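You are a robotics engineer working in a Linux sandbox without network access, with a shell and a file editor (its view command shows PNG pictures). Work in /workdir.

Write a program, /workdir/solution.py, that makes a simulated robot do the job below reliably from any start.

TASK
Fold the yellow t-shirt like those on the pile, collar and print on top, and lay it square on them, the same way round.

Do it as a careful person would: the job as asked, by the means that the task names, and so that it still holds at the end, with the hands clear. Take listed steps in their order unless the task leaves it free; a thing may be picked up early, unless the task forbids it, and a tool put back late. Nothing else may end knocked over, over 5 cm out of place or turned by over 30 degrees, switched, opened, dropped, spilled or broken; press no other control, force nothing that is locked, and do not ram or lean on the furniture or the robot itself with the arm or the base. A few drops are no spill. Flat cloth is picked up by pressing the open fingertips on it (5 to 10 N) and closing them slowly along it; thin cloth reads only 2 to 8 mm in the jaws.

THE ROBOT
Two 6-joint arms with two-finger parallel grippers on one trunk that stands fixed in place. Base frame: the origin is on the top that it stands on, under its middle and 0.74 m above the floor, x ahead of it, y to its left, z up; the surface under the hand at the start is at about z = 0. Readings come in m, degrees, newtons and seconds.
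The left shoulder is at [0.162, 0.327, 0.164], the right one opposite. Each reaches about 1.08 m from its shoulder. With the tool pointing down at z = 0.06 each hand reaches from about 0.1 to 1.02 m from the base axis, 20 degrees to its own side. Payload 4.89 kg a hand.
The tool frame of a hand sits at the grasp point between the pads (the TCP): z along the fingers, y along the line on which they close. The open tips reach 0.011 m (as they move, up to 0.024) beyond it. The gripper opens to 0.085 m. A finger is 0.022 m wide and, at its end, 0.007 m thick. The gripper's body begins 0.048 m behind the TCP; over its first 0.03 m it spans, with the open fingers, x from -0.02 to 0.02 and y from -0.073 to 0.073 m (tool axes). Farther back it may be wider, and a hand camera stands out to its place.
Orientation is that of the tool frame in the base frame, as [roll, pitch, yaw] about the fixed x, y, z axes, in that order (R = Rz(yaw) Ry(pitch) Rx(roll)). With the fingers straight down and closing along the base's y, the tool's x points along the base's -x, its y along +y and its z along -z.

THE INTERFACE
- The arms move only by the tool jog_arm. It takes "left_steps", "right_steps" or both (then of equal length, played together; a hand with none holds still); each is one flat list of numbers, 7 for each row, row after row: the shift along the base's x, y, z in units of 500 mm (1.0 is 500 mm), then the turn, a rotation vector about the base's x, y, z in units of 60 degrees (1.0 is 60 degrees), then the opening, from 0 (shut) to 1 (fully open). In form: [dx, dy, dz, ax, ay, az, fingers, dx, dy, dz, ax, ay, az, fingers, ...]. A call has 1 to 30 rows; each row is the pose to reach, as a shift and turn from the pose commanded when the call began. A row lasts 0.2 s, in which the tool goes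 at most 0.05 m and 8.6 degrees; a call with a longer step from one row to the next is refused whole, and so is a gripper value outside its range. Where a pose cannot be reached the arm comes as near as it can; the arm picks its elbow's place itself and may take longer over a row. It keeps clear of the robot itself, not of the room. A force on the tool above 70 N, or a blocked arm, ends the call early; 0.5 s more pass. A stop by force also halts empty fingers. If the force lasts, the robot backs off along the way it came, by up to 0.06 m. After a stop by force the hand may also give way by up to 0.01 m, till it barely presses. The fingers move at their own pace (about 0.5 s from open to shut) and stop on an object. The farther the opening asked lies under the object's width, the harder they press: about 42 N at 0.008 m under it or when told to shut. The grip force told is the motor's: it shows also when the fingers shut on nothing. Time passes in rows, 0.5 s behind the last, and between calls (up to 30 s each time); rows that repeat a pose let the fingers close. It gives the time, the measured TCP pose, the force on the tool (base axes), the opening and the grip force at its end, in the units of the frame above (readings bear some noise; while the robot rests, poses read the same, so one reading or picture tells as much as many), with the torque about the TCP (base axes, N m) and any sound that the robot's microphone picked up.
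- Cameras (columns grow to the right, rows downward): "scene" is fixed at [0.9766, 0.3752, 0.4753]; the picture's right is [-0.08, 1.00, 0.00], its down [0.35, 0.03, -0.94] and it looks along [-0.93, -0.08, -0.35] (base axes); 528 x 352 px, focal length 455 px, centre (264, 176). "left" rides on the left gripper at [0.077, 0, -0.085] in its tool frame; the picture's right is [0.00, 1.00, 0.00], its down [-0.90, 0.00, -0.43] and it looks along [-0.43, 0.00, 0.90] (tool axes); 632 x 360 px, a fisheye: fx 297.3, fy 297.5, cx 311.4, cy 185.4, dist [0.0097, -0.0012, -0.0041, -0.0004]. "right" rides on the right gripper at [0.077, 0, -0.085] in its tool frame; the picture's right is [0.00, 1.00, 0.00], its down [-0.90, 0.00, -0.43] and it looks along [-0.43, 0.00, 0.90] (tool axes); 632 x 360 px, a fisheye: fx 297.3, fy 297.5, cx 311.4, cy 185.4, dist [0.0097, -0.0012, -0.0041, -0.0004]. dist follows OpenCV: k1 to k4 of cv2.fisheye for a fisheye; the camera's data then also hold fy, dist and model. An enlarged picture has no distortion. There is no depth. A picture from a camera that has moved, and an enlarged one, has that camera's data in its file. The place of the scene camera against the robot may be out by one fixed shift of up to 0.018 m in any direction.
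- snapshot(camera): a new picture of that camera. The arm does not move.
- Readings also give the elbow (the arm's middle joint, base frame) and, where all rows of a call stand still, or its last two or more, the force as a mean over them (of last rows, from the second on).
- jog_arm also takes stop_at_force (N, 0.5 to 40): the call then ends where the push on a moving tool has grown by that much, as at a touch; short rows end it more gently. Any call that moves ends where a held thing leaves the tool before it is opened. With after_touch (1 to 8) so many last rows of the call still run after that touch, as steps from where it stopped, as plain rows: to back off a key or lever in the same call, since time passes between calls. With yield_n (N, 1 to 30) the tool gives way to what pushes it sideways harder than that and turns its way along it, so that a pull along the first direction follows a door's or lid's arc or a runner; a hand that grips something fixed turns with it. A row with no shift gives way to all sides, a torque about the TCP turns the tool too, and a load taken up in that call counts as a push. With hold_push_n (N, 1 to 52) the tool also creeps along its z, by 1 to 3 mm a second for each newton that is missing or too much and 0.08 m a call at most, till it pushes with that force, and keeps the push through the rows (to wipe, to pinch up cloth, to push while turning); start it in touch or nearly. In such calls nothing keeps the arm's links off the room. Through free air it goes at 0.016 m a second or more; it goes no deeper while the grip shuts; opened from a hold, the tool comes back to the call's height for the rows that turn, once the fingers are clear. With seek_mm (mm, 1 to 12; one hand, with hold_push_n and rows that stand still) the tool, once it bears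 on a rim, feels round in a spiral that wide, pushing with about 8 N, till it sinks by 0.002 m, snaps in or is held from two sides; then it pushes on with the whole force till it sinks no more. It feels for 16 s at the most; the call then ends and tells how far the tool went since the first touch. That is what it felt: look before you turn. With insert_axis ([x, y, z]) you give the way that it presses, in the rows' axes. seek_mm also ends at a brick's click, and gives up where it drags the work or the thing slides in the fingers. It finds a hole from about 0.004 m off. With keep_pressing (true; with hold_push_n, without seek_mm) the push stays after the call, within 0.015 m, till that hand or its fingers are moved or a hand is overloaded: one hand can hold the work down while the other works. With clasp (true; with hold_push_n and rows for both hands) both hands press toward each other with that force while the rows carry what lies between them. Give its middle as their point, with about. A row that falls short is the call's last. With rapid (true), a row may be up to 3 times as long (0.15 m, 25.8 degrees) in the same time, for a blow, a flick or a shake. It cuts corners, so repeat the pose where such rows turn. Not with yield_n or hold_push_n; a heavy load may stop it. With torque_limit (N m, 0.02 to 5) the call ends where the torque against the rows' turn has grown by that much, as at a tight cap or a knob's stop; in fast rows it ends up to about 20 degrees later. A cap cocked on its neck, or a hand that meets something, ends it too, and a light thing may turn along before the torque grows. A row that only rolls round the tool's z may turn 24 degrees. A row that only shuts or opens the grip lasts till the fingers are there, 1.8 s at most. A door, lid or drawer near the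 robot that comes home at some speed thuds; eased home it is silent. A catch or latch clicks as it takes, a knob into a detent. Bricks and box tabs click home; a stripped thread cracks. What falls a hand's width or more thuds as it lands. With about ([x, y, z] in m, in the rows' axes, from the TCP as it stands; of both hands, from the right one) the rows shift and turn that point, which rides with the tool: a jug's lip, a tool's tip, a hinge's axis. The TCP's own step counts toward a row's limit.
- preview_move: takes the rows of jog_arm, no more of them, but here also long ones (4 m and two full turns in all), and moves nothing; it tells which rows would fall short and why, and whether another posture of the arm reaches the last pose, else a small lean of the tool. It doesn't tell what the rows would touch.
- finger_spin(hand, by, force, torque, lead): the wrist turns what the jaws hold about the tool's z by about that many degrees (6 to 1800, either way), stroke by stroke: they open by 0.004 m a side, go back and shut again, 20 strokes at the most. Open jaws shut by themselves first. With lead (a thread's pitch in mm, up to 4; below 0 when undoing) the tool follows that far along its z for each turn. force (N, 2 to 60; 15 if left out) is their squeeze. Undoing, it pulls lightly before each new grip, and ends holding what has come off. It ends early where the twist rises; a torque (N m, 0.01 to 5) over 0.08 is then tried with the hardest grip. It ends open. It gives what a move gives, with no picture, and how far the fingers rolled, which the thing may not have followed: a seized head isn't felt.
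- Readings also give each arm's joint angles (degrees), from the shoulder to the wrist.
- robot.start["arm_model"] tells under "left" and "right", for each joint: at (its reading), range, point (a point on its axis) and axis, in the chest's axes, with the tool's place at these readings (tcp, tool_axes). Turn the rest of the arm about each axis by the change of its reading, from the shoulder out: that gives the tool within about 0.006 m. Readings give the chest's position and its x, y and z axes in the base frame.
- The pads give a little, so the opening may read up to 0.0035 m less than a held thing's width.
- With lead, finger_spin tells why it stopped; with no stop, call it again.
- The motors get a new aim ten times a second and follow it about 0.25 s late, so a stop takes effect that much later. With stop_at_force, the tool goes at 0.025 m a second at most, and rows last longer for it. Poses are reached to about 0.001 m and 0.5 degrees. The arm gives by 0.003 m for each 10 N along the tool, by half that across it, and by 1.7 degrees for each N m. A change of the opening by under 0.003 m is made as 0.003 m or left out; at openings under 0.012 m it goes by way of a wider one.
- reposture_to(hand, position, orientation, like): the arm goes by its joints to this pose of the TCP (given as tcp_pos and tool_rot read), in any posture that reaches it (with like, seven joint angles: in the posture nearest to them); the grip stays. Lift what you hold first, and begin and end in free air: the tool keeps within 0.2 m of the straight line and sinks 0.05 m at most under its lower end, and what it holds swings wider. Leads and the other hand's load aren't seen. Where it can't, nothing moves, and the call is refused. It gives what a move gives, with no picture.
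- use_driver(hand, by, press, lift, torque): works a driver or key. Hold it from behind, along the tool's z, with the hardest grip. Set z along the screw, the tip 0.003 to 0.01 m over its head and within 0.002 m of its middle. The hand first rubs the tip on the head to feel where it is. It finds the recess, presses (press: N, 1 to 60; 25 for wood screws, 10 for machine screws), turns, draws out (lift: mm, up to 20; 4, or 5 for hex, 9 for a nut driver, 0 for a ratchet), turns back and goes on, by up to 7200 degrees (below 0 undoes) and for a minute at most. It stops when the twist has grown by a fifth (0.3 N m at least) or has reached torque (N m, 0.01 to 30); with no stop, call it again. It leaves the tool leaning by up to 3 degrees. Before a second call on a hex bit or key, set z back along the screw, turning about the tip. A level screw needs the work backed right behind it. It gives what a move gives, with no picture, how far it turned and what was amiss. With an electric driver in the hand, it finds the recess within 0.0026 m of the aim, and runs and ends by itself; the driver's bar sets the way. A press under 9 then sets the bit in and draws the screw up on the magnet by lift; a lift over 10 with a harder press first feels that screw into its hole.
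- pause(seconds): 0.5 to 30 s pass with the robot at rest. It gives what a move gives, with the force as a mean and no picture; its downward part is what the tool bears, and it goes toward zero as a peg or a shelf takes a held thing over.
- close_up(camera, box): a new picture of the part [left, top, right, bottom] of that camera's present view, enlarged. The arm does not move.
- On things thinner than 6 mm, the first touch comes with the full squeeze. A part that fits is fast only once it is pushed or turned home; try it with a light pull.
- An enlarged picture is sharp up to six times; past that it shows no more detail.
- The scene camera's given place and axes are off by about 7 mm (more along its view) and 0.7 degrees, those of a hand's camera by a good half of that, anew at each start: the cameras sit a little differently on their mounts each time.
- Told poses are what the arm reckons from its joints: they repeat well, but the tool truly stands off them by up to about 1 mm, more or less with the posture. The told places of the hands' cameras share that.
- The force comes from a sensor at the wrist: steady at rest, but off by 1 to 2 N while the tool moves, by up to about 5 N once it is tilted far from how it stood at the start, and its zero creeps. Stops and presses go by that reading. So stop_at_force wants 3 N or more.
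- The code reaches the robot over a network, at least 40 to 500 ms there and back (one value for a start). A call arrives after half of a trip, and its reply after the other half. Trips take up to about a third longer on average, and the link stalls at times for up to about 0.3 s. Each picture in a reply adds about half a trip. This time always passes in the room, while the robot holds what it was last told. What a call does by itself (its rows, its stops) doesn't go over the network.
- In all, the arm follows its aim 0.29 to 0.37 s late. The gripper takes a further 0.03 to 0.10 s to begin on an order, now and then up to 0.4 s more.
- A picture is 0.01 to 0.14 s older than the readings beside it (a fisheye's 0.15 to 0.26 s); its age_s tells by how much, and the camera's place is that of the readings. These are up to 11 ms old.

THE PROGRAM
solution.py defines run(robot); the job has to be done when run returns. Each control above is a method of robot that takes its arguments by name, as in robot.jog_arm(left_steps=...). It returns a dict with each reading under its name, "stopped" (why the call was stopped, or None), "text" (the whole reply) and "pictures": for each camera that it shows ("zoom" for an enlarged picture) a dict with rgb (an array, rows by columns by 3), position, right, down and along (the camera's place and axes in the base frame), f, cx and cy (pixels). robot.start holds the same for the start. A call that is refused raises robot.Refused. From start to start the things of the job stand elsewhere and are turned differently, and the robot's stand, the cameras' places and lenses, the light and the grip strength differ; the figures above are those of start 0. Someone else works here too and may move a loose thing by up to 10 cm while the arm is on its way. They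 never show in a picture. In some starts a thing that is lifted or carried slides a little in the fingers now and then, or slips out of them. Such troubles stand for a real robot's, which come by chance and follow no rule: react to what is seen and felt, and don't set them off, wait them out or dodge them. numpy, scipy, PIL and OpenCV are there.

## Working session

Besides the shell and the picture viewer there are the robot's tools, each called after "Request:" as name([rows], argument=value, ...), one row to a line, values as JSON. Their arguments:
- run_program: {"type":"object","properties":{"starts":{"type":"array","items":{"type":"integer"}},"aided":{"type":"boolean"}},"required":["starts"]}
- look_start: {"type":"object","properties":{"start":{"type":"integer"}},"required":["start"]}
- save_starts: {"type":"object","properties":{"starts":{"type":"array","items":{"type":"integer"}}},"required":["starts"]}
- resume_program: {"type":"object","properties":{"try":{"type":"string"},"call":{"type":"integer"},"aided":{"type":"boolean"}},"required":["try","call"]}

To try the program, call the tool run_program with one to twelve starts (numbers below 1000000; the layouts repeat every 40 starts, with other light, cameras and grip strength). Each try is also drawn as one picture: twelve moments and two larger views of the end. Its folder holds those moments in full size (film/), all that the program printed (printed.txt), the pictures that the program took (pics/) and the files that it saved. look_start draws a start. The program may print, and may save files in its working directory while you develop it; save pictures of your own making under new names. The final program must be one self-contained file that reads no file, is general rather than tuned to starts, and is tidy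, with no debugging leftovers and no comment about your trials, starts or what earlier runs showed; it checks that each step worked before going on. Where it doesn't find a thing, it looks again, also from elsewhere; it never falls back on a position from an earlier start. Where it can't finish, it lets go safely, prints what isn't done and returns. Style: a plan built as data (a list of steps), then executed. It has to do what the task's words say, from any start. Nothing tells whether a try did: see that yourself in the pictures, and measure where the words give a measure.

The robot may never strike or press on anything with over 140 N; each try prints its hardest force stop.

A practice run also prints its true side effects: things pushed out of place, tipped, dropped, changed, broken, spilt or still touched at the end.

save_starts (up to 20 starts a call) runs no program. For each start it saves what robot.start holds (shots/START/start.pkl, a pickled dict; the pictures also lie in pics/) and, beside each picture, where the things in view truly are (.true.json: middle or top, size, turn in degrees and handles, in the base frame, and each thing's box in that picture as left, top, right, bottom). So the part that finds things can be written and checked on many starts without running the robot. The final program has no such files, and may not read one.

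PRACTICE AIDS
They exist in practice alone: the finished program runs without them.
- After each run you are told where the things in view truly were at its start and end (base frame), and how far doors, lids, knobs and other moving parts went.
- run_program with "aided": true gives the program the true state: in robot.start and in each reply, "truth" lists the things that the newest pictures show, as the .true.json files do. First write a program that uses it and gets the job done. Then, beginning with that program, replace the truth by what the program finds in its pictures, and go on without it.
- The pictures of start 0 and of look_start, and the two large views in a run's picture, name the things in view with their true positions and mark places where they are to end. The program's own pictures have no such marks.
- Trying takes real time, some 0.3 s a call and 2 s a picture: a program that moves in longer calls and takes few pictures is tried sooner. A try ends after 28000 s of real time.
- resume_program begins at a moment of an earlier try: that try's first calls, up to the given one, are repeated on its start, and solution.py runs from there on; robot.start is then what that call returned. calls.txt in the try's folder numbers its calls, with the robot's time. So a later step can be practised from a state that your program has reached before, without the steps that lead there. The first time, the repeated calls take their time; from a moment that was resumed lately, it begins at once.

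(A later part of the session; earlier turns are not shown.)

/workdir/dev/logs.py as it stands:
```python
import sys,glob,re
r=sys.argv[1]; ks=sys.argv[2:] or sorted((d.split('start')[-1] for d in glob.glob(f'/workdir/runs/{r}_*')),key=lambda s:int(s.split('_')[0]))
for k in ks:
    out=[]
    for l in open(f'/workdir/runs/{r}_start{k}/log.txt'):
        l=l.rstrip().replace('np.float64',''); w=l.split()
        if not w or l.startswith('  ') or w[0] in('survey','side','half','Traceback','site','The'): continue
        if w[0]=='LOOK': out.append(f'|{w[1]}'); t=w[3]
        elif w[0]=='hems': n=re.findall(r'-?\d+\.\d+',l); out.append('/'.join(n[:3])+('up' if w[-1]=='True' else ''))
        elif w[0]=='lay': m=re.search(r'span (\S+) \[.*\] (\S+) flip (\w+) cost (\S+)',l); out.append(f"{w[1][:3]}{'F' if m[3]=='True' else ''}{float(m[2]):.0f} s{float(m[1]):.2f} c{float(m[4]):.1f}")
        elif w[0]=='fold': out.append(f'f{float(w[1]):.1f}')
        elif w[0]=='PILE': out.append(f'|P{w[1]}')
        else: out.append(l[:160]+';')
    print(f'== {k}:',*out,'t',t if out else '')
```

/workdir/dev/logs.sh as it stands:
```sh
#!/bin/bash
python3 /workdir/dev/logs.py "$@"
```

```bash
cd /workdir/dev; bash logs.sh 029 | sed 's/ s0\.[0-9]* c/ c/g' | cut -c1-2600; cat > ends.py <<'E'
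import sys,glob,cv2,numpy as np
run=sys.argv[1]; w=int(sys.argv[2]); ims=[]
for d in sorted(glob.glob(f'/workdir/runs/{run}_*/')):
    fs=sorted(glob.glob(d+'c[0-9][0-9].jpg')); im=cv2.resize(cv2.imread(fs[-1]),(w,w),interpolation=cv2.INTER_AREA); cv2.putText(im,d.split('start')[1][:-1],(3,14),0,0.5,(255,255,255),1); ims.append(im)
n=6 if w<=320 else 4; ims+=[ims[0]*0]*(-len(ims)%n); cv2.imwrite('/workdir/dev/v.png',np.vstack([np.hstack(ims[i:i+n]) for i in range(0,len(ims),n)]))
E
python3 ends.py 029 315
```

```text
== 521: |1 0.23/0.15/0.217 unr52 c1.6 |2 0.87/0.84/0.273 ope-8 c0.4 |3 0.91/0.99/0.301 BLOCKED a pinch took no cloth; |4 0.92/1.0/0.301 unt172 c1.0 |5 0.9/0.91/0.306 fol-8 c1.1 |6 0.9/0.99/0.312 f0.0 |7 f0.0 |8 f0.2 |9  [ 0.087  0.088  0.089  0.09   0.09   0.089  0.088  0.086]] [0.215 0.213]; |P10 f0.3 Could not lay it on the pile: a hand fell short.; unr-128 c0.9 |11 0.24/0.13/0.239up unr-180 c1.5 |12 0.41/0.35/0.317up unr165 c1.0 |13 0.72/0.8/0.304 ope-8 c0.4 |14 0.94/1.03/0.313 unt-172 c0.9 |15 0.92/0.93/0.313 fol-8 c1.1 |16 0.9/0.99/0.317 BLOCKED a pinch took no cloth; |17 0.91/1.01/0.315 f0.0 |18 f0.1 |19 f0.2 |20  [ 0.085  0.083  0.083  0.082  0.082  0.082  0.083  0.086]] [0.207 0.209]; |P21 f0.3 |P22 inspect [-0.125 -0.082] [0.106 0.127] -2.5; t 511.9
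== 523: |1 0.2/0.07/0.188 unr52 c2.0 |2 0.91/0.86/0.276 ope-15 c0.5 |3 0.94/1.02/0.295 BLOCKED a pinch took no cloth; |4 0.95/1.02/0.295 unt-180 c1.3 |5 0.89/0.9/0.306 fol-8 c1.4 |6 0.94/1.04/0.315 f0.0 |7 f0.1 |8 f0.6 |9  [ 0.089  0.091  0.091  0.092  0.092  0.092  0.09   0.088]] [0.204 0.202]; |P10 f0.4 |P11 inspect [-0.131 -0.1  ] [0.102 0.112] -2.975; t 243.5
== 525: |1 0.19/0.05/0.192 unrF-15 c1.1 |2 0.68/0.73/0.216up ope-180 c1.1 |3 0.83/1.03/0.258up untF-180 c1.2 |4 0.86/0.85/0.276 fol-22 c1.2 |5 0.93/1.01/0.292 f0.0 |6 f0.2 |7 f0.4 Could not fold its hem up to its collar: a pinch took no cloth.; |8 f0.4 |9  [ 0.095  0.092  0.093  0.094  0.095  0.094  0.095  0.092]] [0.195 0.197]; |P10 f0.1 |P11 inspect [-0.139 -0.104] [0.093 0.099] 1.274; Could not check that it lies square: the shirt is off the middle of the pile.; unr150 c1.1 |12 0.36/0.32/0.178up unrF-15 c1.1 |13 0.43/0.52/0.295 unrF165 c1.4 |14 0.5/0.17/0.316up unr52 c0.9 |15 0.88/1.11/0.291up ope-180 c1.2 |16 0.94/1.26/0.321up untF-180 c1.2 |17 0.9/0.92/0.31 fol-22 c1.2 |18 0.93/1.04/0.316 f0.0 |19 f0.2 |20 f0.5 |21  [ 0.094  0.094  0.093  0.092  0.092  0.091  0.09   0.089]] [0.211 0.212]; |P22 f0.1 |P23 inspect [-0.125 -0.081] [0.104 0.119] -3.665; t 605.4
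== 527: |1 0.19/0.04/0.193 unrF172 c1.5 |2 0.75/0.83/0.188up ope158 c0.6 |3 0.83/1.02/0.224up untF-180 c1.0 |4 0.91/0.89/0.298 fol0 c1.5 |5 0.95/1.04/0.308 f0.0 |6 f0.0 |7 f0.3 |8  [ 0.089  0.09   0.091  0.092  0.093  0.093  0.092  0.092]] [0.21  0.207]; |P9 f0.7 |P10 inspect [-0.124 -0.097] [0.111 0.106] 5.158; t 180.2
== 528: |1 0.19/0.07/0.191 unr158 c0.8 |2 0.85/0.78/0.254 ope0 c0.7 |3 0.91/0.94/0.265 unt150 c0.6 |4 0.9/0.88/0.294 fol-8 c1.0 |5 0.94/1.02/0.314 f0.0 |6 f0.0 |7 f0.3 |8  [ 0.093  0.088  0.089  0.089  0.09   0.09   0.09   0.092]] [0.2   0.204]; |P9 f0.1 |P10 inspect [-0.127 -0.099] [0.1   0.099] -3.313; t 196.5
== 530: |1 0.19/0.06/0.193 unr45 c2.0 |2 0.79/0.73/0.257 ope-180 c1.1 |3 0.93/1.0/0.279 unt-8 c0.7 |4 0.88/0.89/0.31 tur-180 c0.1 |5 0.52/1.09/0.317 fol-98 c6.5 |6 0.94/1.04/0.32 f0.0 |7 f0.1 |8 f0.6 |9  [ 0.093  0.091  0.09   0.089  0.088  0.088  0.088  0.087]] [0.203 0.203]; |P10 f0.3 |P11 inspect [-0.137 -0.092] [0.101 0.125] -3.518; t 246.3
== 531: |1 0.19/0.06/0.191 unr8 c1.4 |2 0.89/0.85/0.279 ope0 c0.6 |3 0.94/1.03/0.316 unt172 c0.7 |4 0.89/0.92/0.314 fol8 c1.0 |5 0.93/1.03/0.322 f0.0 |6 f0.0 Could not fold its right side in: a pinch took no cloth.; |7 f0.0 |8 f0.2 |9  [ 0.084  0.085  0.086  0.086  0.087  0.086  0.086  0.085]] [0.21  0.208]; |P10 f0.1 |P11 inspect [-0.126 -0.094] [0.104 0.116] -0.504; t 211.6
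== 533: |1 0.19/0.05/0.194 unrF-15 c1.1 |2 0.72/0.83/0.288up opeF-22 c1.4 |3 0.88/0.96/0.303 unt165 c1.1 |4 0.86/0.9/0.308 fol-22 c1.3 |5 0.93/1.0/0.312 f0.0 |6 f0.2 |7 f0.3 |8  [ 0.09   0.09   0.09   0.09   0.09   0.091  0.091  0.09 ]] [0.207 0.209]; |P9 f0.1 |P10 inspect [-0.134 -0.114] [0.105 0.104] 1.309; t 209.2
== 535: |1 0.19/0.06/0.192 unrF172 c1.6 |2 0.73/0.88/0.237up ope142 c0.7 |3 0.94/1.23/0.279up untF142 c0.8 |4 0.87/0.86/0.303 fol0 c1.6 |5 0.93/1.01/0.316 f0.0 |6 f0.2 |7 f0.2 |8  [ 0.093  0.092  0.094  0.094  0.094  0.094  0.093  0.091]] [0.207 0.204]; |P9 f0.3 |P10 inspect [-0.131 -0.091] [0.106 0.127] -1.509; t 206.7
== 539: |1 0.19/0.06/0.189 unr142 c1.5 |2 0.85/0.77/0.254 BLOCKED a hand fell short; |3 0.85/0.76/0.256 BLOCKED a hand fell short; |4 0.85/0.76/0.254 unr45 c0.9 |5 0.62/0.41/0.285 unr15 c1.6 |6 0.55/0.5/0.289 unr52 c0.9 |7 0.65/0.63/0.288 ope142 c2.2 |8 0.9/1.01/0.314 unt128 c0.9 |9 0.88/0.89/0.31 fol38 c6.7 |10 0.93/0.96/0.299 f0.1 |11 f0.1 |12 f1.7 |13  [ 0.095  0.095  0.094  0.094  0.093  0.092  0.09   0.09 ]] [0.207 0.211]; |P14 f4.5 |P15 inspect [-0.127 -0.105] [0.107 0.127] -3.201; Could not check that it lies square: the shirt sticks out over the pile.; unr158 c1.2 |16 0.35/0.3/0.175up unr142 c1.4 |17 0.42/0.43/0.268 unr-142 c1.4 |18 0.51/0.28/0.325up unr52 c0.9 |19 0.86/1.09/0.308up ope142 c1.4 |20 0.94/1.29/0.313up untF142 c1.3 |21 0.9/0.92/0.305 fol38 c6.7 |22 0.93/1.02/0.311 f0.1 |23 f0.0 |24 f2.6 |25  [ 0.086  0.085  0.085  0.086  0.085  0.084  0.084  0.084]] [0.208 0.207]; |P26 f4.6 |P27 inspect [-0.126 -0.097] [0.108 0.131] -8.039; Could not check that it lies square: the shirt sticks out over the pile.; unr158 c1.3 |28 0.37/0.34/0.174up unr150 c1.5 |29 0.5/0.36/0.292up unr-142 c1.3 |30 0.43/0.48/0.291 unr-135 c1.3 |31 0.27/0.36/0.322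 unr-142 c1.4 |32 0.35/0.36/0.278 unr-142 c1.2 |33 0.44/0.47/0.257 unr-142 c1.3 |34 0.41/0.4/0.255 unr-135 c1.3 |35 0.3/0.43/0.338 unr-135 c1.3 |36 0.42/0.45/0.235 unr-142 c1.4 |37 0.4/0.44/0.229 unr52 c0.9 |38  unr45 c1.1 |39 0.43/0.37/0.226 unr-135 c1.3 |40 0.12/-0.13/0.219 unr128 c1.1 |41 0.25/0.1/0.298 unr60 c1.2 Could not spread the shirt out on its face: the shirt does not lie flat.; |42 0.43/0.5/0.283 unr-135 c1.3 BLOCKED a hand fell short; |43 0.24/0.21/0.278 unr-38 c1.3 |44 0.31/0.32/0.246 unrF45 c1.4 |45 0.23/0.2/0.24 unr15 c1.7 |46 0.56/0.62/0.306 ope142 c2.3 |47 0.51/0.61/0.341 ope-15 c1.6 |48 0.73/0.6/0.301 ope-15 c1.7 |49 0.79/0.97/0.313 unt128 c0.9 |50 0.72/0.75/0.278 fol38 c6.5 |51 0.6/0.6/0.333 ope142 c2.3 |52 0.81/0.79/0.294 unt135 c0.9 |53 0.89/0.92/0.314 fol38 c6.7 |54 0.92/1.04/0.316 f0.1 |55 f0.0 |56 f1.6 |57  [ 0.086  0.088  0.089  0.09   0.091  0.09   0.089  0.091]] [0.198 0.199]; |P58 f3.9 |P59 inspect [-0.135 -0.118] [0.107 0.081] -2.802; t 1473.7
== 541: |1 0.22/0.14/0.217 unr-60 c2.8 |2 0.85/0.81/0.274 ope15 c1.4 |3 0.9/1.0/0.309 unt-120 c1.2 |4 0.89/0.91/0.307 fol-30 c4.7 |5 0.93/1.04/0.314 f0.1 |6 f0.1 |7 f1.7 |8  [ 0.093  0.091  0.092  0.093  0.092  0.091  0.091  0.091]] [0.208 0.202]; |P9 f0.3 |P10 inspect [-0.128 -0.1  ] [0.104 0.104] 3.314; t 190.2
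== 542: |1 0.23/0.14/0.206 unr52 c6.5 |2 0.79/0.75/0.234 ope-22 c2.0 |3 0.92/0.94/0.259 untF-22 c2.1 |4 0.86/1.06/0.294up folF-22 c4.7 |5 0.88/1.0/0.307 unt-180 c1.5 |6 0.79/0.81/0.287 fol-22 c4.6 |7 0.79/0.93/0.323 unt172 c2.1 |8 0.9/0.91/0.303 fol-22 c4.8 |9 0.95/1.02/0.306 fol-22 c4.6 |10 0.95/1.04/0.309 f0.0 |11 f0.4 |12 Could not fold its hem up to its collar: the hands cannot get to where they are needed.; |13 0.56/0.37/0.183 unr-180 c3.1 |14 0.8/0.71/0.257 ope-15 c4.6 |15 0.86/0.92/0.278 unt172 c3.9 |16 0.92/0.92/0.312 tur52 c1.9 |17 0.51/1.19/0.316 tur-90 c1.1 |18 0.51/1.09/0.31 fol-30 c6.5 |19 0.9/1.0/0.306 unt172 c4.2 |20 0.92/0.94/0.316 fol-30 c6.5 |21 0.93/1.04/0.318 f0.0 |22 f0.5 |23 f0.6 |24  [ 0.101  0.1    0.099  0.098  0.099  0.097  0.097  0.097]] [0.2   0.199]; |P25 f0.3 |P26 inspect [-0.132 -0.101] [0.101 0.115] -3.939; t 613.2
```

View /workdir/dev/v.png

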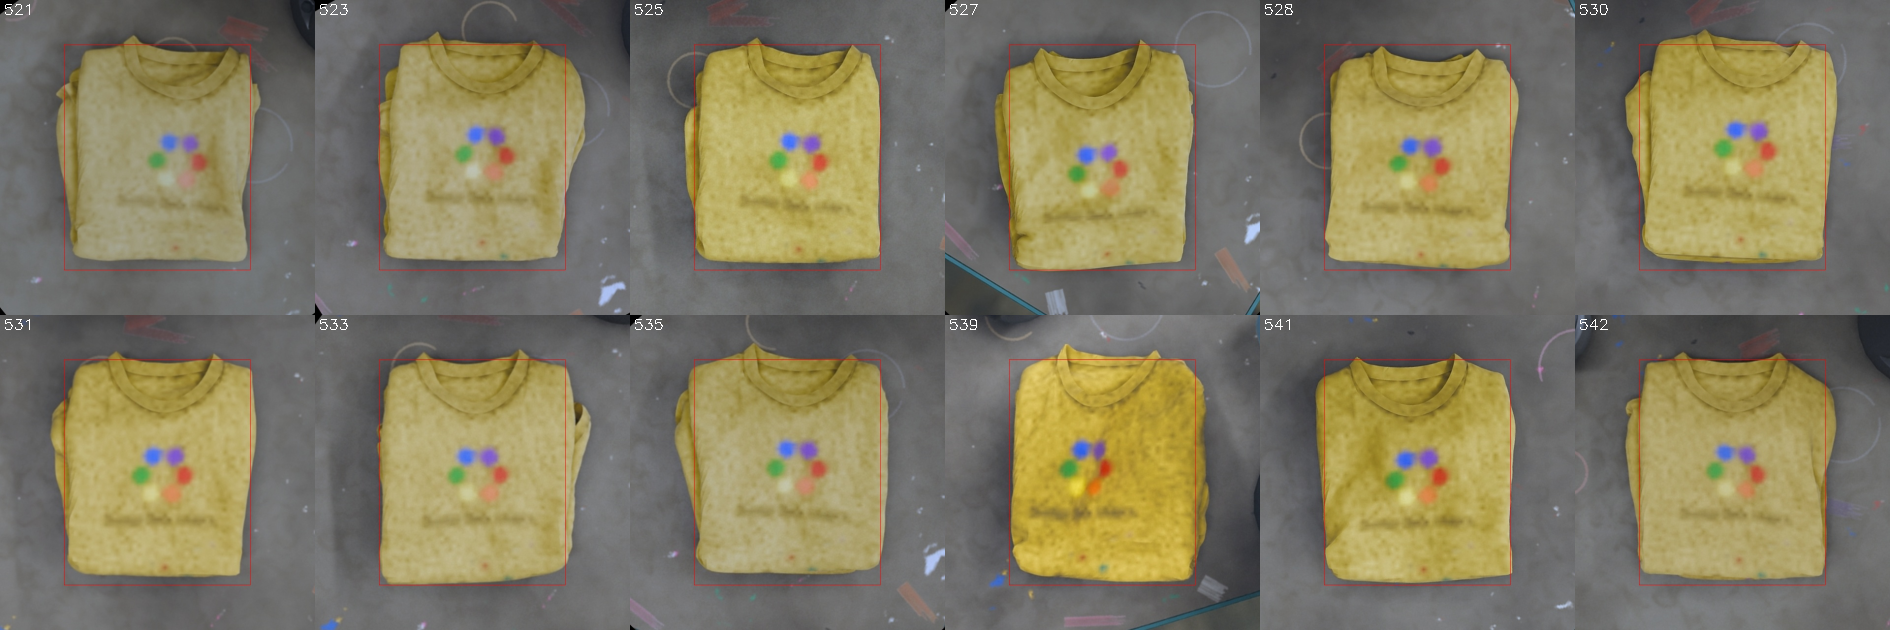

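```bash
cd /workdir; ls dev; wc -l dev/{motion,stroke,vision,shirt,site_,job}.py; cat dev/job.py
```

```text
__pycache__
build.py
data.py
dev.py
driver_full.py
driver_stack.py
ed.py
ends.py
fake.py
fakeall.sh
grips.py
job.py
kin.py
layouts.pkl
layouts.py
lib.py
logs.py
logs.sh
mont.py
motion.py
old
sheet.py
sheet0.png
sheet0.py
sheet1.png
sheet2.png
sheet3.png
shirt.py
side.py
site_.py
stroke.py
t1.py
t10.py
t11.py
t12.py
t13.py
t14.py
t15.py
t16.py
t17.py
t18.py
t19.py
t2.py
t20.py
t21.py
t22.py
t23.py
t24.py
t3.py
t4.py
t5.py
t6.py
t7.py
t8.py
t9.py
truth.py
v.png
v2.png
vision.py
x.py
  238 dev/motion.py
  196 dev/stroke.py
  279 dev/vision.py
   56 dev/shirt.py
  251 dev/site_.py
  471 dev/job.py
 1491 total
from site_ import *
from collections import namedtuple

# ---------------------------------------------------------------- the job
WIDE_GRID = Grid((0.3, 0), np.array([0.65, 0.95]), 0.0025)
SURVEY = np.array([[[0.40, 0.27, 0.58, 0, -20, 0, 1], [0.40, -0.27, 0.58, 0, -20, 0, 1]],
                   [[0.36, 0.33, 0.52, 50, -20, 0, 1], [0.36, -0.33, 0.52, -50, -20, 0, 1]],
                   [[0.38, 0.20, 0.46, -50, -20, 0, 1], [0.38, -0.20, 0.46, 50, -20, 0, 1]]], float)
PINCH_MARKS, RELEASE_MARKS = 10, 6
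FLAT_FIT = 0.78


def fringe(places, margin):
    """Places on the rim of what the given ones span, and a margin beyond."""
    ways = heading(np.arange(0, 360, 20.0))
    return places[(ways @ places.T).argmax(-1)] + margin * ways


class Grasp:
    """Two places on the cloth's rim by which to lift it, the ways that the rim faces there, how far apart the hands
    may draw them, and the height of what it lies on. The first place is on the shirt's left as seen from behind."""

    def __init__(self, edges, facings, widest, face_up=False, height=0.0):
        order = [1, 0] if face_up else [0, 1]
        self.edges, self.facings = np.array(edges)[order], np.array(facings, float)[order]
        self.widest, self.height = widest, height


def hem_grasp(hem, face_up):
    if hem.width < 0.29:
        return Grasp(hem.corners, hem.facings, 0.31, face_up)
    edges = hem.corners + np.outer((1, -1), 0.018 * unit(hem.corners[1] - hem.corners[0]))
    return Grasp(edges, [hem.frame.angle + 180] * 2, 0.288, face_up)


def shoulder_grasp(cloth, frame, face_up):
    facings, local = frame.angle + np.array([30, -30]), frame.local(cloth.outline)
    upper = cloth.outline[(local[:, X] > 0.25) & (abs(local[:, Y]) > 0.125)]
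    return Grasp(upper[(heading(facings) @ upper.T).argmax(-1)], facings, 0.52, face_up)


def wide_grasps(cloth, random):
    """Pairs of places on the outline, corners and far-apart ones first."""
    outline, facings = cloth.outline, cloth.facings()
    index, pointing = cloth.corners()
    facings[index] = pointing
    picks = np.union1d(index, np.arange(0, len(outline), 20))
    bonus = 0.04 * np.isin(picks, index) + random.uniform(0, 0.01, len(picks))
    apart = norm(outline[picks, None] - outline[picks])
    merit = np.triu(np.minimum(apart, 0.4) + bonus[:, None] + bonus) * (apart > 0.1) * (apart < 0.5)
    for _ in range(20):
        pair = picks[list(np.unravel_index(merit.argmax(), merit.shape))]
        yield Grasp(outline[pair], facings[pair], 0.52)
        merit -= 0.02 * np.add.outer(*[norm(outline[picks] - outline[k]) < 0.05 for k in pair], dtype=float)


def hanging(mark, turns, span):
    """A held mark with its grips the span apart and given one facing, and the hands' half turns to go with it."""
    held, middle = mark.copy(), mark[:, :2].mean(0)
    held[:, :2] = middle + unit(mark[:, :2] - middle) * span / 2
    held[:, FACING] = mark[0, FACING]
    return held, np.array(turns) + mark[:, FACING] - mark[0, FACING]


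class Lie:
    """What is known of how the shirt lies, from the way in which it was last laid out."""

    def __init__(self):
        self.last = self.left_at = None
        self.face_up = self.untwisted = False
        self.leeway = 3.0

    def follow(self, aim, held):
        self.last, self.left_at = aim.name, held[:, :2]
        self.face_up ^= bool(held[0, LEAN] > 0)
        self.untwisted = aim.name in ("untwist", "turn", "fold")
        self.leeway += 2 * (aim.name == "turn")

    def judge(self, cloth):
        """The likely hems, the likeliest first, and the shirt's own frame if it was laid by its hem and came out flat."""
        prints = find_prints(cloth.image, cloth.grid, cloth.mask)
        self.face_up = bool(prints) or self.face_up and self.last in ("untwist", "turn")
        hems, by_hem = find_hems(cloth, prints), self.last in ("open", "fold")
        for hem in hems:
            if by_hem or self.last == "turn":
                hem.likeness += hem.lies_at(self.left_at) * (0.5 if not by_hem else 0.1 if hem.fit > FLAT_FIT else -0.4)
        hems.sort(key=lambda hem: -hem.likeness)
        return hems, centre_line(cloth, hems[0]) if by_hem and hems and hems[0].fit > FLAT_FIT else None


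def require(holds, fault):
    if not np.all(holds):
        raise Setback(fault)


class Job:
    def __init__(self, robot):
        self.robot, self.arms = robot, Arms(robot)
        self.random = np.random.default_rng(0)
        self.mounts = np.zeros((2, 6))
        self.table = Box((0, 0), 0, (2, 2))
        self.pile = self.site = self.cloth = self.expected = self.shirt = self.stacked = None
        self.failed_picks, self.surveys, self.lenience = [], 0, 0.0

    # -------------------------------------------------------- looking
    def go(self, frame, then):
        self.arms.trail = [self.arms.frame.copy()]
        self.arms.move(route(self.arms.frame, frame, self.table) + list(then), 0.11)
        self.arms.trail = []

    def snapshot(self, hand):
        return Picture(self.robot.snapshot(camera=HANDS[hand])["pictures"][HANDS[hand]], hand)

    def note_pile(self, picture):
        """Takes in where a picture shows the pile; False if it does not show it."""
        pile = find_pile(picture.from_above(self.mounts, WIDE_GRID, PILE_TOP), WIDE_GRID, self.table, self.pile)
        if pile and self.pile and norm(pile.centre - self.pile.centre) < 0.008:
            pile = Box(pile.centre, self.pile.angle + 0.4 * wrap(pile.angle - self.pile.angle), PILE_HALF)
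        self.pile = pile or self.pile
        return pile is not None

    def cloth_in(self, picture, grid, height=0.006):
        camera = picture.camera(self.mounts)[0]
        over_pile = camera[:2] + (grid.points - camera[:2]) * (camera[2] - PILE_TOP) / (camera[2] - height)
        hidden = np.minimum(self.pile.outside(grid.points), self.pile.outside(over_pile)) < 0.012
        return find_cloth(picture.from_above(self.mounts, grid, height), grid, self.table, hidden)

    def survey(self):
        """Finds the table, the cameras' true seats, the pile and the shirt; each time from somewhat other places."""
        pictures, frames = [], SURVEY.copy()
        frames[..., X] += 0.04 * np.sin(2 * self.surveys)
        frames[..., YAW] += 20 * np.sin(self.surveys) * SIDE
        self.surveys += 1
        for frame in frames:
            self.go(frame, [frame] * 3)
            pictures += [self.snapshot(hand) for hand in (0, 1)]
        images = [picture.from_above(self.mounts, WIDE_GRID) for picture in pictures]
        table = find_table(images, WIDE_GRID)
        require(table is not None, "the table's rim was not found")
        if not self.mounts.any():
            self.mounts = find_mounts(pictures, images, WIDE_GRID, table)
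        self.table = find_table([p.from_above(self.mounts, WIDE_GRID) for p in pictures], WIDE_GRID) or table
        require(any(self.note_pile(picture) for picture in pictures) or self.pile is not None, "the pile was not found")
        cloths = [cloth for cloth in (self.cloth_in(picture, WIDE_GRID) for picture in pictures) if cloth]
        require(len(cloths) > 0, "the loose shirt was not found")
        self.expected = max(cloths[:2], key=lambda cloth: cloth.area).outline
        dev.log('survey', self.table.centre, self.table.angle, self.pile.centre, self.pile.angle)  # DEV

    def look_from_above(self, places):
        """Takes a hand's camera over the places and returns its picture."""
        hand, frame = viewpoint(places, self.arms.frame, self.table)
        self.go(frame, [frame] * 3)
        return self.snapshot(hand)

    def enlarge(self, picture, places, height=0.0):
        pixels = picture.pixels(self.mounts, places, height)
        size = picture.data["rgb"].shape[1::-1]
        box = [*np.clip(pixels.min(0), 0, size), *np.clip(pixels.max(0), 0, size)]
        reply = self.robot.close_up(camera=HANDS[picture.hand], box=[int(v) for v in box])
        dev.truth(reply)  # DEV
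        return Picture(reply["pictures"]["zoom"], picture.hand)

    def look(self, height=0.006):
        """Finds the loose shirt anew, where it is expected or else wherever it shows, and the pile with it."""
        places = fringe(self.expected, 0.03)
        for _ in range(3):
            picture = self.look_from_above(places)
            self.note_pile(picture)
            cloth = self.cloth_in(picture, WIDE_GRID)
            if cloth is None:
                self.survey()
                places = fringe(self.expected, 0.03)
                continue
            places = fringe(cloth.outline, 0.015)
            if hidden_share(self.arms.frame, picture.hand, places) == 0:
                break
            places = fringe(cloth.outline, 0.05)
        low, high = places.min(0), places.max(0)
        grid = Grid((low + high) / 2, (high - low) / 2 + 0.06, 0.001)
        self.cloth = self.cloth_in(self.enlarge(picture, fringe(places, 0.04)), grid, height)
        require(self.cloth is not None, "the loose shirt was not found")
        self.expected = self.cloth.outline
        dev.cloth(self)  # DEV
        return self.cloth

    def look_at_pile(self):
        """An enlarged picture of the pile from above."""
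        places = fringe(self.pile.place(PILE_HALF * [(1, 1), (1, -1), (-1, 1), (-1, -1)]), 0.07)
        return self.enlarge(self.look_from_above(places), places, PILE_TOP)

    # -------------------------------------------------------- handling
    def holding(self):
        return all(0.0006 < self.arms.read(h, "gripper_width") < 0.03 for h in (0, 1))

    def pinch(self, way):
        """Does the first marks of a stroke, which pinch the cloth, and shuts anew any grip that is slack."""
        self.cloth = None
        self.failed_picks.append((way.marks[3, :, :2], way.hands, way.turns))
        try:
            self.go(way.frames[0], way.frames[[1, 1]])
            self.arms.resync()
            self.arms.trail = list(way.frames[:2])
            self.arms.move(way.frames[2:PINCH_MARKS])
        except Blocked as blocked:
            raise Missed(blocked) from blocked
        for _ in range(3):
            slack = [h for h in (0, 1) if self.arms.read(h, "grip_force") < 12]
            if slack:
                shut, eased = self.arms.frame.copy(), self.arms.frame.copy()
                eased[slack, GRIP] = 0.005 / JAW_SPAN
                self.arms.move([eased, shut, shut])
        self.arms.trail = list(way.frames[[0, 1, 2, 2, 3, PINCH_MARKS - 1]])
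        if not self.holding():
            raise Missed("a pinch took no cloth")
        self.failed_picks.pop()

    def has_failed(self, stroke, hands, turns):
        """Whether a stroke's pinch has failed before with these hands and half turns, or three times with any."""
        same = [pick[1:] for pick in self.failed_picks if norm(pick[0] - stroke[3, :, :2]).max() < 0.02]
        return len(same) >= 3 or (hands, turns) in same

    def carry(self, frames, step=0.048):
        self.arms.move(frames, step)
        if not self.holding():
            raise Blocked("a grip lost the cloth")

    def finish(self, frames, step=0.048):
        """Does the rest of a stroke, which ends by letting go."""
        self.carry(frames[:-RELEASE_MARKS], step)
        retreat = frames[-RELEASE_MARKS - 4:-RELEASE_MARKS].copy()
        retreat[..., GRIP] = frames[-1, :, GRIP]
        self.arms.trail = list(retreat)
        self.arms.move(frames[-RELEASE_MARKS:])
        self.arms.trail = []

    def take_back(self):
        """Goes back along a motion that was not finished, and so lets go where it began."""
        if self.arms.trail:
            self.arms.play(rows_through([self.arms.frame, *self.arms.trail[::-1]], 0.048))
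        if self.arms.frame[:, GRIP].min() < 0.1:
            opened = self.arms.frame.copy()
            opened[:, GRIP] = 0.3
            self.arms.play([opened] * 3)
        self.arms.trail = []

    def stretch(self, widest):
        """Draws the hands apart till the cloth between them is taut; returns by how much they are then to part."""
        start, goal = self.arms.frame.copy(), self.arms.frame.copy()
        goal[:, Y] += SIDE / 2 * max(widest, 0.002)
        taut = not self.arms.play(rows_through([start, goal], 0.005), stop_at_force=3.5)
        if not self.holding():
            raise Blocked("a grip lost the cloth")
        return SIDE @ (self.arms.frame - start)[:, Y] - 0.012 * taut

    # -------------------------------------------------------- spreading the shirt out
    def way_to_lift(self, grasp, aim_for, worst):
        """How to pinch the places of a grasp and hold them up, so that a lay costing less than worst can follow."""
        if self.table.outside(grasp.edges).max() > 0.005 or self.pile.outside(grasp.edges).min() < 0.022 - 9 * grasp.height:
            return None
        span = min(norm(grasp.edges[0] - grasp.edges[1]) + 0.05, grasp.widest)
        marks, aim = pinch_marks(grasp.edges, grasp.facings, 0.028, grasp.height), aim_for(span)
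        options, found = [], []
        for hands in EITHER_ORDER:
            stroke = np.array(marks + lift_marks(marks[-1], hands, self.site.middle))
            for _, turns in choices(stroke, [hands]):
                rough = rough_cost(stroke[[0, 2, -5, -4, -3, -2, -1]], hands, turns, self.table)
                if rough < 7 and not self.has_failed(stroke, hands, turns):
                    held, held_turns = hanging(stroke[-1], turns, span)
                    cost = min(option[2] for option in self.site.lay_options(held, hands, held_turns, aim))
                    options += [(rough + cost, stroke, hands, turns)] if cost < worst else []
        for rough, stroke, hands, turns in sorted(options, key=lambda option: option[0]):
            if any(cost < rough + 1 for cost, _ in found):
                break
            way = Way(stroke, hands, turns, self.table)
            held, held_turns = hanging(stroke[-1], turns, span)
            lay = way.clear and self.site.lay(held, hands, held_turns, aim)
            if lay:
                found.append((lay[2] + way.cost, way))
        return min(found, key=lambda option: option[0])[1] if found else None

    def spread(self, grasp, way, aim_for):
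        """Lifts the cloth by a grasp, pulls it taut and lays it out; returns the aim, the place and the last mark held."""
        self.pinch(way)
        self.carry(way.frames[PINCH_MARKS:])
        span = norm(way.marks[-1, 0, :2] - way.marks[-1, 1, :2])
        span += self.stretch(grasp.widest - span)
        (held, turns), aim = hanging(way.marks[-1], way.turns, span), aim_for(span)
        found = self.site.lay(held, way.hands, turns, aim)
        if found is None:
            raise Blocked("there is no room to lay the shirt out")
        lay, place, cost = found
        dev.log('lay', aim.name, way.hands, 'span', span, place.centre, wrap(place.angle), 'flip', lay.marks[-1, 0, LEAN] > 0, 'cost', cost, 'pick', way.cost, 'way', lay.cost)  # DEV
        self.site.shunned.append(place)
        self.carry([*lay.frames[:4], lay.frames[3]])
        self.expected = place.place(np.concatenate([aim.profile, aim.profile * (1, -1)]))
        self.finish(lay.frames[4:])
        self.site.shunned.pop()
        return aim, place, lay.marks[-RELEASE_MARKS - 1]

    def take_off_pile(self):
        """Takes the shirt off the pile by its folded edge, unless it shows on the table."""
        stacked, self.stacked = self.stacked, None
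        if self.cloth_in(self.look_from_above(fringe(np.vstack([self.expected, stacked.centre]), 0.1)), WIDE_GRID):
            return
        for side in (0.06, 0.05, 0.07):
            edges = stacked.place([(-PILE_HALF[0], side), (-PILE_HALF[0], -side)])
            grasp = Grasp(edges, [stacked.angle + 180] * 2, 0.2, height=PILE_HEIGHT + 0.004)
            way = self.way_to_lift(grasp, aim_to_unravel, np.inf)
            if way:
                self.spread(grasp, way, aim_to_unravel)
                return
        raise Setback("the hands cannot get at the shirt on the pile")

    def moves(self, hems, shirt, lie):
        """What may be done next to the cloth, the best first: a grasp, the aim for a span, the worst cost allowed."""
        if shirt and not lie.untwisted:
            yield shoulder_grasp(self.cloth, shirt, lie.face_up), lambda span: aim_to_untwist(span, lie.face_up), np.inf
        for hem in hems[:2]:
            grasp = hem_grasp(hem, lie.face_up)
            if hem.likeness > 0.55 and (lie.untwisted or shirt):
                yield grasp, lambda span: aim_to_fold(lie.face_up), self.site.least_cost + lie.leeway
                yield grasp, lambda span: aim_to_turn(lie.face_up), np.inf
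            elif hem.likeness > 0.55:
                yield grasp, lambda span: aim_to_open(), np.inf
        for grasp in wide_grasps(self.cloth, self.random):
            yield grasp, aim_to_unravel, np.inf

    def next_move(self, hems, shirt, lie):
        for grasp, aim_for, worst in self.moves(hems, shirt, lie):
            way = self.way_to_lift(grasp, aim_for, worst)
            if way:
                return grasp, way, aim_for
        self.failed_picks = []
        raise Setback("the hands cannot get at the shirt")

    def flatten(self):
        """Lifts and lays the shirt till it lies flat on its face, untwisted, where it can be folded."""
        if self.stacked:
            self.take_off_pile()
        lie = Lie()
        for attempt in range(14):
            cloth = self.look()
            if self.site is None or norm(self.pile.centre - self.site.pile.centre) > 0.015:
                self.site = Site(self.table, self.pile)
                dev.log('site', self.site.best.centre, self.site.best.angle, self.site.least_cost)  # DEV
            hems, shirt = lie.judge(cloth)
            dev.log('hems', [(round(h.fit, 2), round(h.likeness, 2), round(h.width, 3)) for h in hems[:2]], lie.face_up)  # DEV
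            if lie.last == "fold":
                lie.untwisted = shirt and hems[0].fit > 0.9 - 0.008 * max(attempt - 7, 0) and hems[0].width > 0.29
                if lie.untwisted and not lie.face_up and len(self.site.folding_ways(shirt.centre, shirt.angle)) == 4:
                    self.shirt = shirt
                    return
            grasp, way, aim_for = self.next_move(hems, shirt, lie)
            dev.show(cloth, grasp.edges)  # DEV
            try:
                aim, place, held = self.spread(grasp, way, aim_for)
            except Blocked as blocked:
                dev.log('BLOCKED', blocked)  # DEV
                self.take_back()
                lie = lie if isinstance(blocked, Missed) else Lie()
                continue
            if aim.name == lie.last and aim.name in ("turn", "fold"):
                self.site.shunned.append(place)
            lie.follow(aim, held)
        raise Setback("the shirt does not lie flat")

    # -------------------------------------------------------- folding
    def do(self, stroke):
        """Does a whole stroke, from its pinch to its release."""
        way = best_way(stroke, self.table, allowed=lambda hands, turns: not self.has_failed(stroke, hands, turns))
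        require(way is not None, "the hands cannot get to where they are needed")
        dev.log('fold', way.cost, way.room, way.hands)  # DEV
        dev.show(self.cloth, stroke[3, :, :2])  # DEV
        self.pinch(way)
        self.finish(way.frames[PINCH_MARKS:], 0.03)

    def fold(self, marks):
        self.do(placed(marks, self.shirt.centre[None], np.array([self.shirt.angle]))[0])

    def reach(self, axis, levels):
        """The lowest and the highest coordinate of the shirt along one of its own axes, at levels of the other."""
        ends = np.array((self.cloth or self.look()).reach(self.shirt, axis, levels))
        require(np.isfinite(ends), "the shirt is not where it was")
        return ends

    def within(self, values, wanted, tolerance):
        return abs(np.asarray(values) - wanted) < tolerance + self.lenience

    def fold_side(self, side):
        """Turns one side of the shirt in, by the hem's corner and the sleeve."""
        levels = np.append(self.reach(X, side * 0.125)[0] + 0.028, np.arange(0.29, 0.34, 0.005))
        widths = side * self.reach(Y, levels)[int(side > 0)]
        picks = [0, 1 + widths[1:].argmax()]
        self.fold(side_fold_marks(np.stack([levels[picks], side * widths[picks]], -1)))
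        edge = side * self.reach(Y, np.arange(0.03, 0.37, 0.02))[int(side > 0)]
        dev.log('side', edge)  # DEV
        require(self.within(edge, PACKET_WIDTH / 2, 0.017), "the fold is not where it belongs")

    def fold_in_half(self):
        """Turns the hem up to the collar."""
        sides = self.reach(Y, (0.04, 0.06)).mean() + GRIPS
        edges = np.stack([self.reach(X, sides)[0], sides], -1)
        self.fold(half_fold_marks(edges, self.shirt.local(self.cloth.outline)[:, X].max()))
        local = self.shirt.local(self.look(0.015).outline)
        low, high = local.min(0), local.max(0)
        sides, ends = self.reach(Y, np.linspace(low[X] + 0.025, high[X] - 0.06, 8)), self.reach(X, GRIPS)[0]
        dev.log('half', low, high, sides, ends)  # DEV
        require(self.within(high - low, (PACKET_LENGTH, PACKET_WIDTH + 0.004), 0.022), "the packet has not the pile's size")
        require(self.within(sides.T, (low[Y], high[Y]), 0.018) & self.within(ends, low[X], 0.018), "the packet is not square")

    def stack(self):
        """Takes the packet by its folded edge and lays it on the pile, turning it over."""
        sides = self.reach(Y, (0.24, 0.27, 0.3)).mean() + GRIPS
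        edges = np.stack([self.reach(X, sides)[0], sides], -1)
        picture = self.look_at_pile()
        if not self.note_pile(picture):
            self.survey()
        dev.pile(self, picture, PILE_TOP)  # DEV
        self.stacked = self.pile
        self.do(carry_strokes(edges, self.shirt.centre[None], np.array([self.shirt.angle]), self.pile)[0])

    def inspect(self):
        """Checks that the print is on top, the right way round and in the middle, and that nothing sticks out."""
        picture, grid = self.look_at_pile(), Grid(self.pile.centre, 0.25, 0.001)
        dev.pile(self, picture, 0.06)  # DEV
        stack = find_cloth(picture.from_above(self.mounts, grid, 0.055), grid, self.table, self.pile.outside(grid.points) > 0.12)
        require(stack is not None, "the pile was not found")
        prints = find_prints(balanced(picture.from_above(self.mounts, grid, 0.078), self.table.outside(grid.points) < 0),
                             grid, stack.mask)
        require(len(prints) > 0, "the print is not on top")
        self.stacked = top = prints[0]
        local = Box(top.centre, self.pile.angle).local(stack.outline)
        low, high = local.min(0), local.max(0)
        dev.log('inspect', low, high, wrap(top.angle - self.pile.angle))  # DEV
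        require(abs(wrap(top.angle - self.pile.angle)) < 10, "the shirt lies askew on the pile")
        require(self.within(high - low, (PACKET_LENGTH, PACKET_WIDTH), 0.032), "the shirt sticks out over the pile")
        require(self.within((low + high) / 2, 0, 0.022), "the shirt is off the middle of the pile")


# ---------------------------------------------------------------- the plan
Step = namedtuple("Step", "name action arguments back_to")
PLAN = [
    Step("find the pile and the shirt", Job.survey, (), 0),
    Step("spread the shirt out on its face", Job.flatten, (), 1),
    Step("fold its left side in", Job.fold_side, (1,), 1),
    Step("fold its right side in", Job.fold_side, (-1,), 1),
    Step("fold its hem up to its collar", Job.fold_in_half, (), 1),
    Step("lay it on the pile", Job.stack, (), 1),
    Step("check that it lies square", Job.inspect, (), 1),
]
MOST_SETBACKS = 6


def run(robot):
    job, index, setbacks = Job(robot), 0, 0
    while index < len(PLAN):
        step = PLAN[index]
        try:
            step.action(job, *step.arguments)
            index += 1
        except Setback as setback:
            print(f"Could not {step.name}: {setback}.")
            job.take_back()
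            setbacks += 1
            if setbacks > MOST_SETBACKS:
                print("Not done: " + "; ".join(left.name for left in PLAN[index:]) + ".")
                return
            if not isinstance(setback, Missed):
                index = step.back_to
                job.lenience += 0.002
    print("The shirt is folded and lies on the pile.")
```

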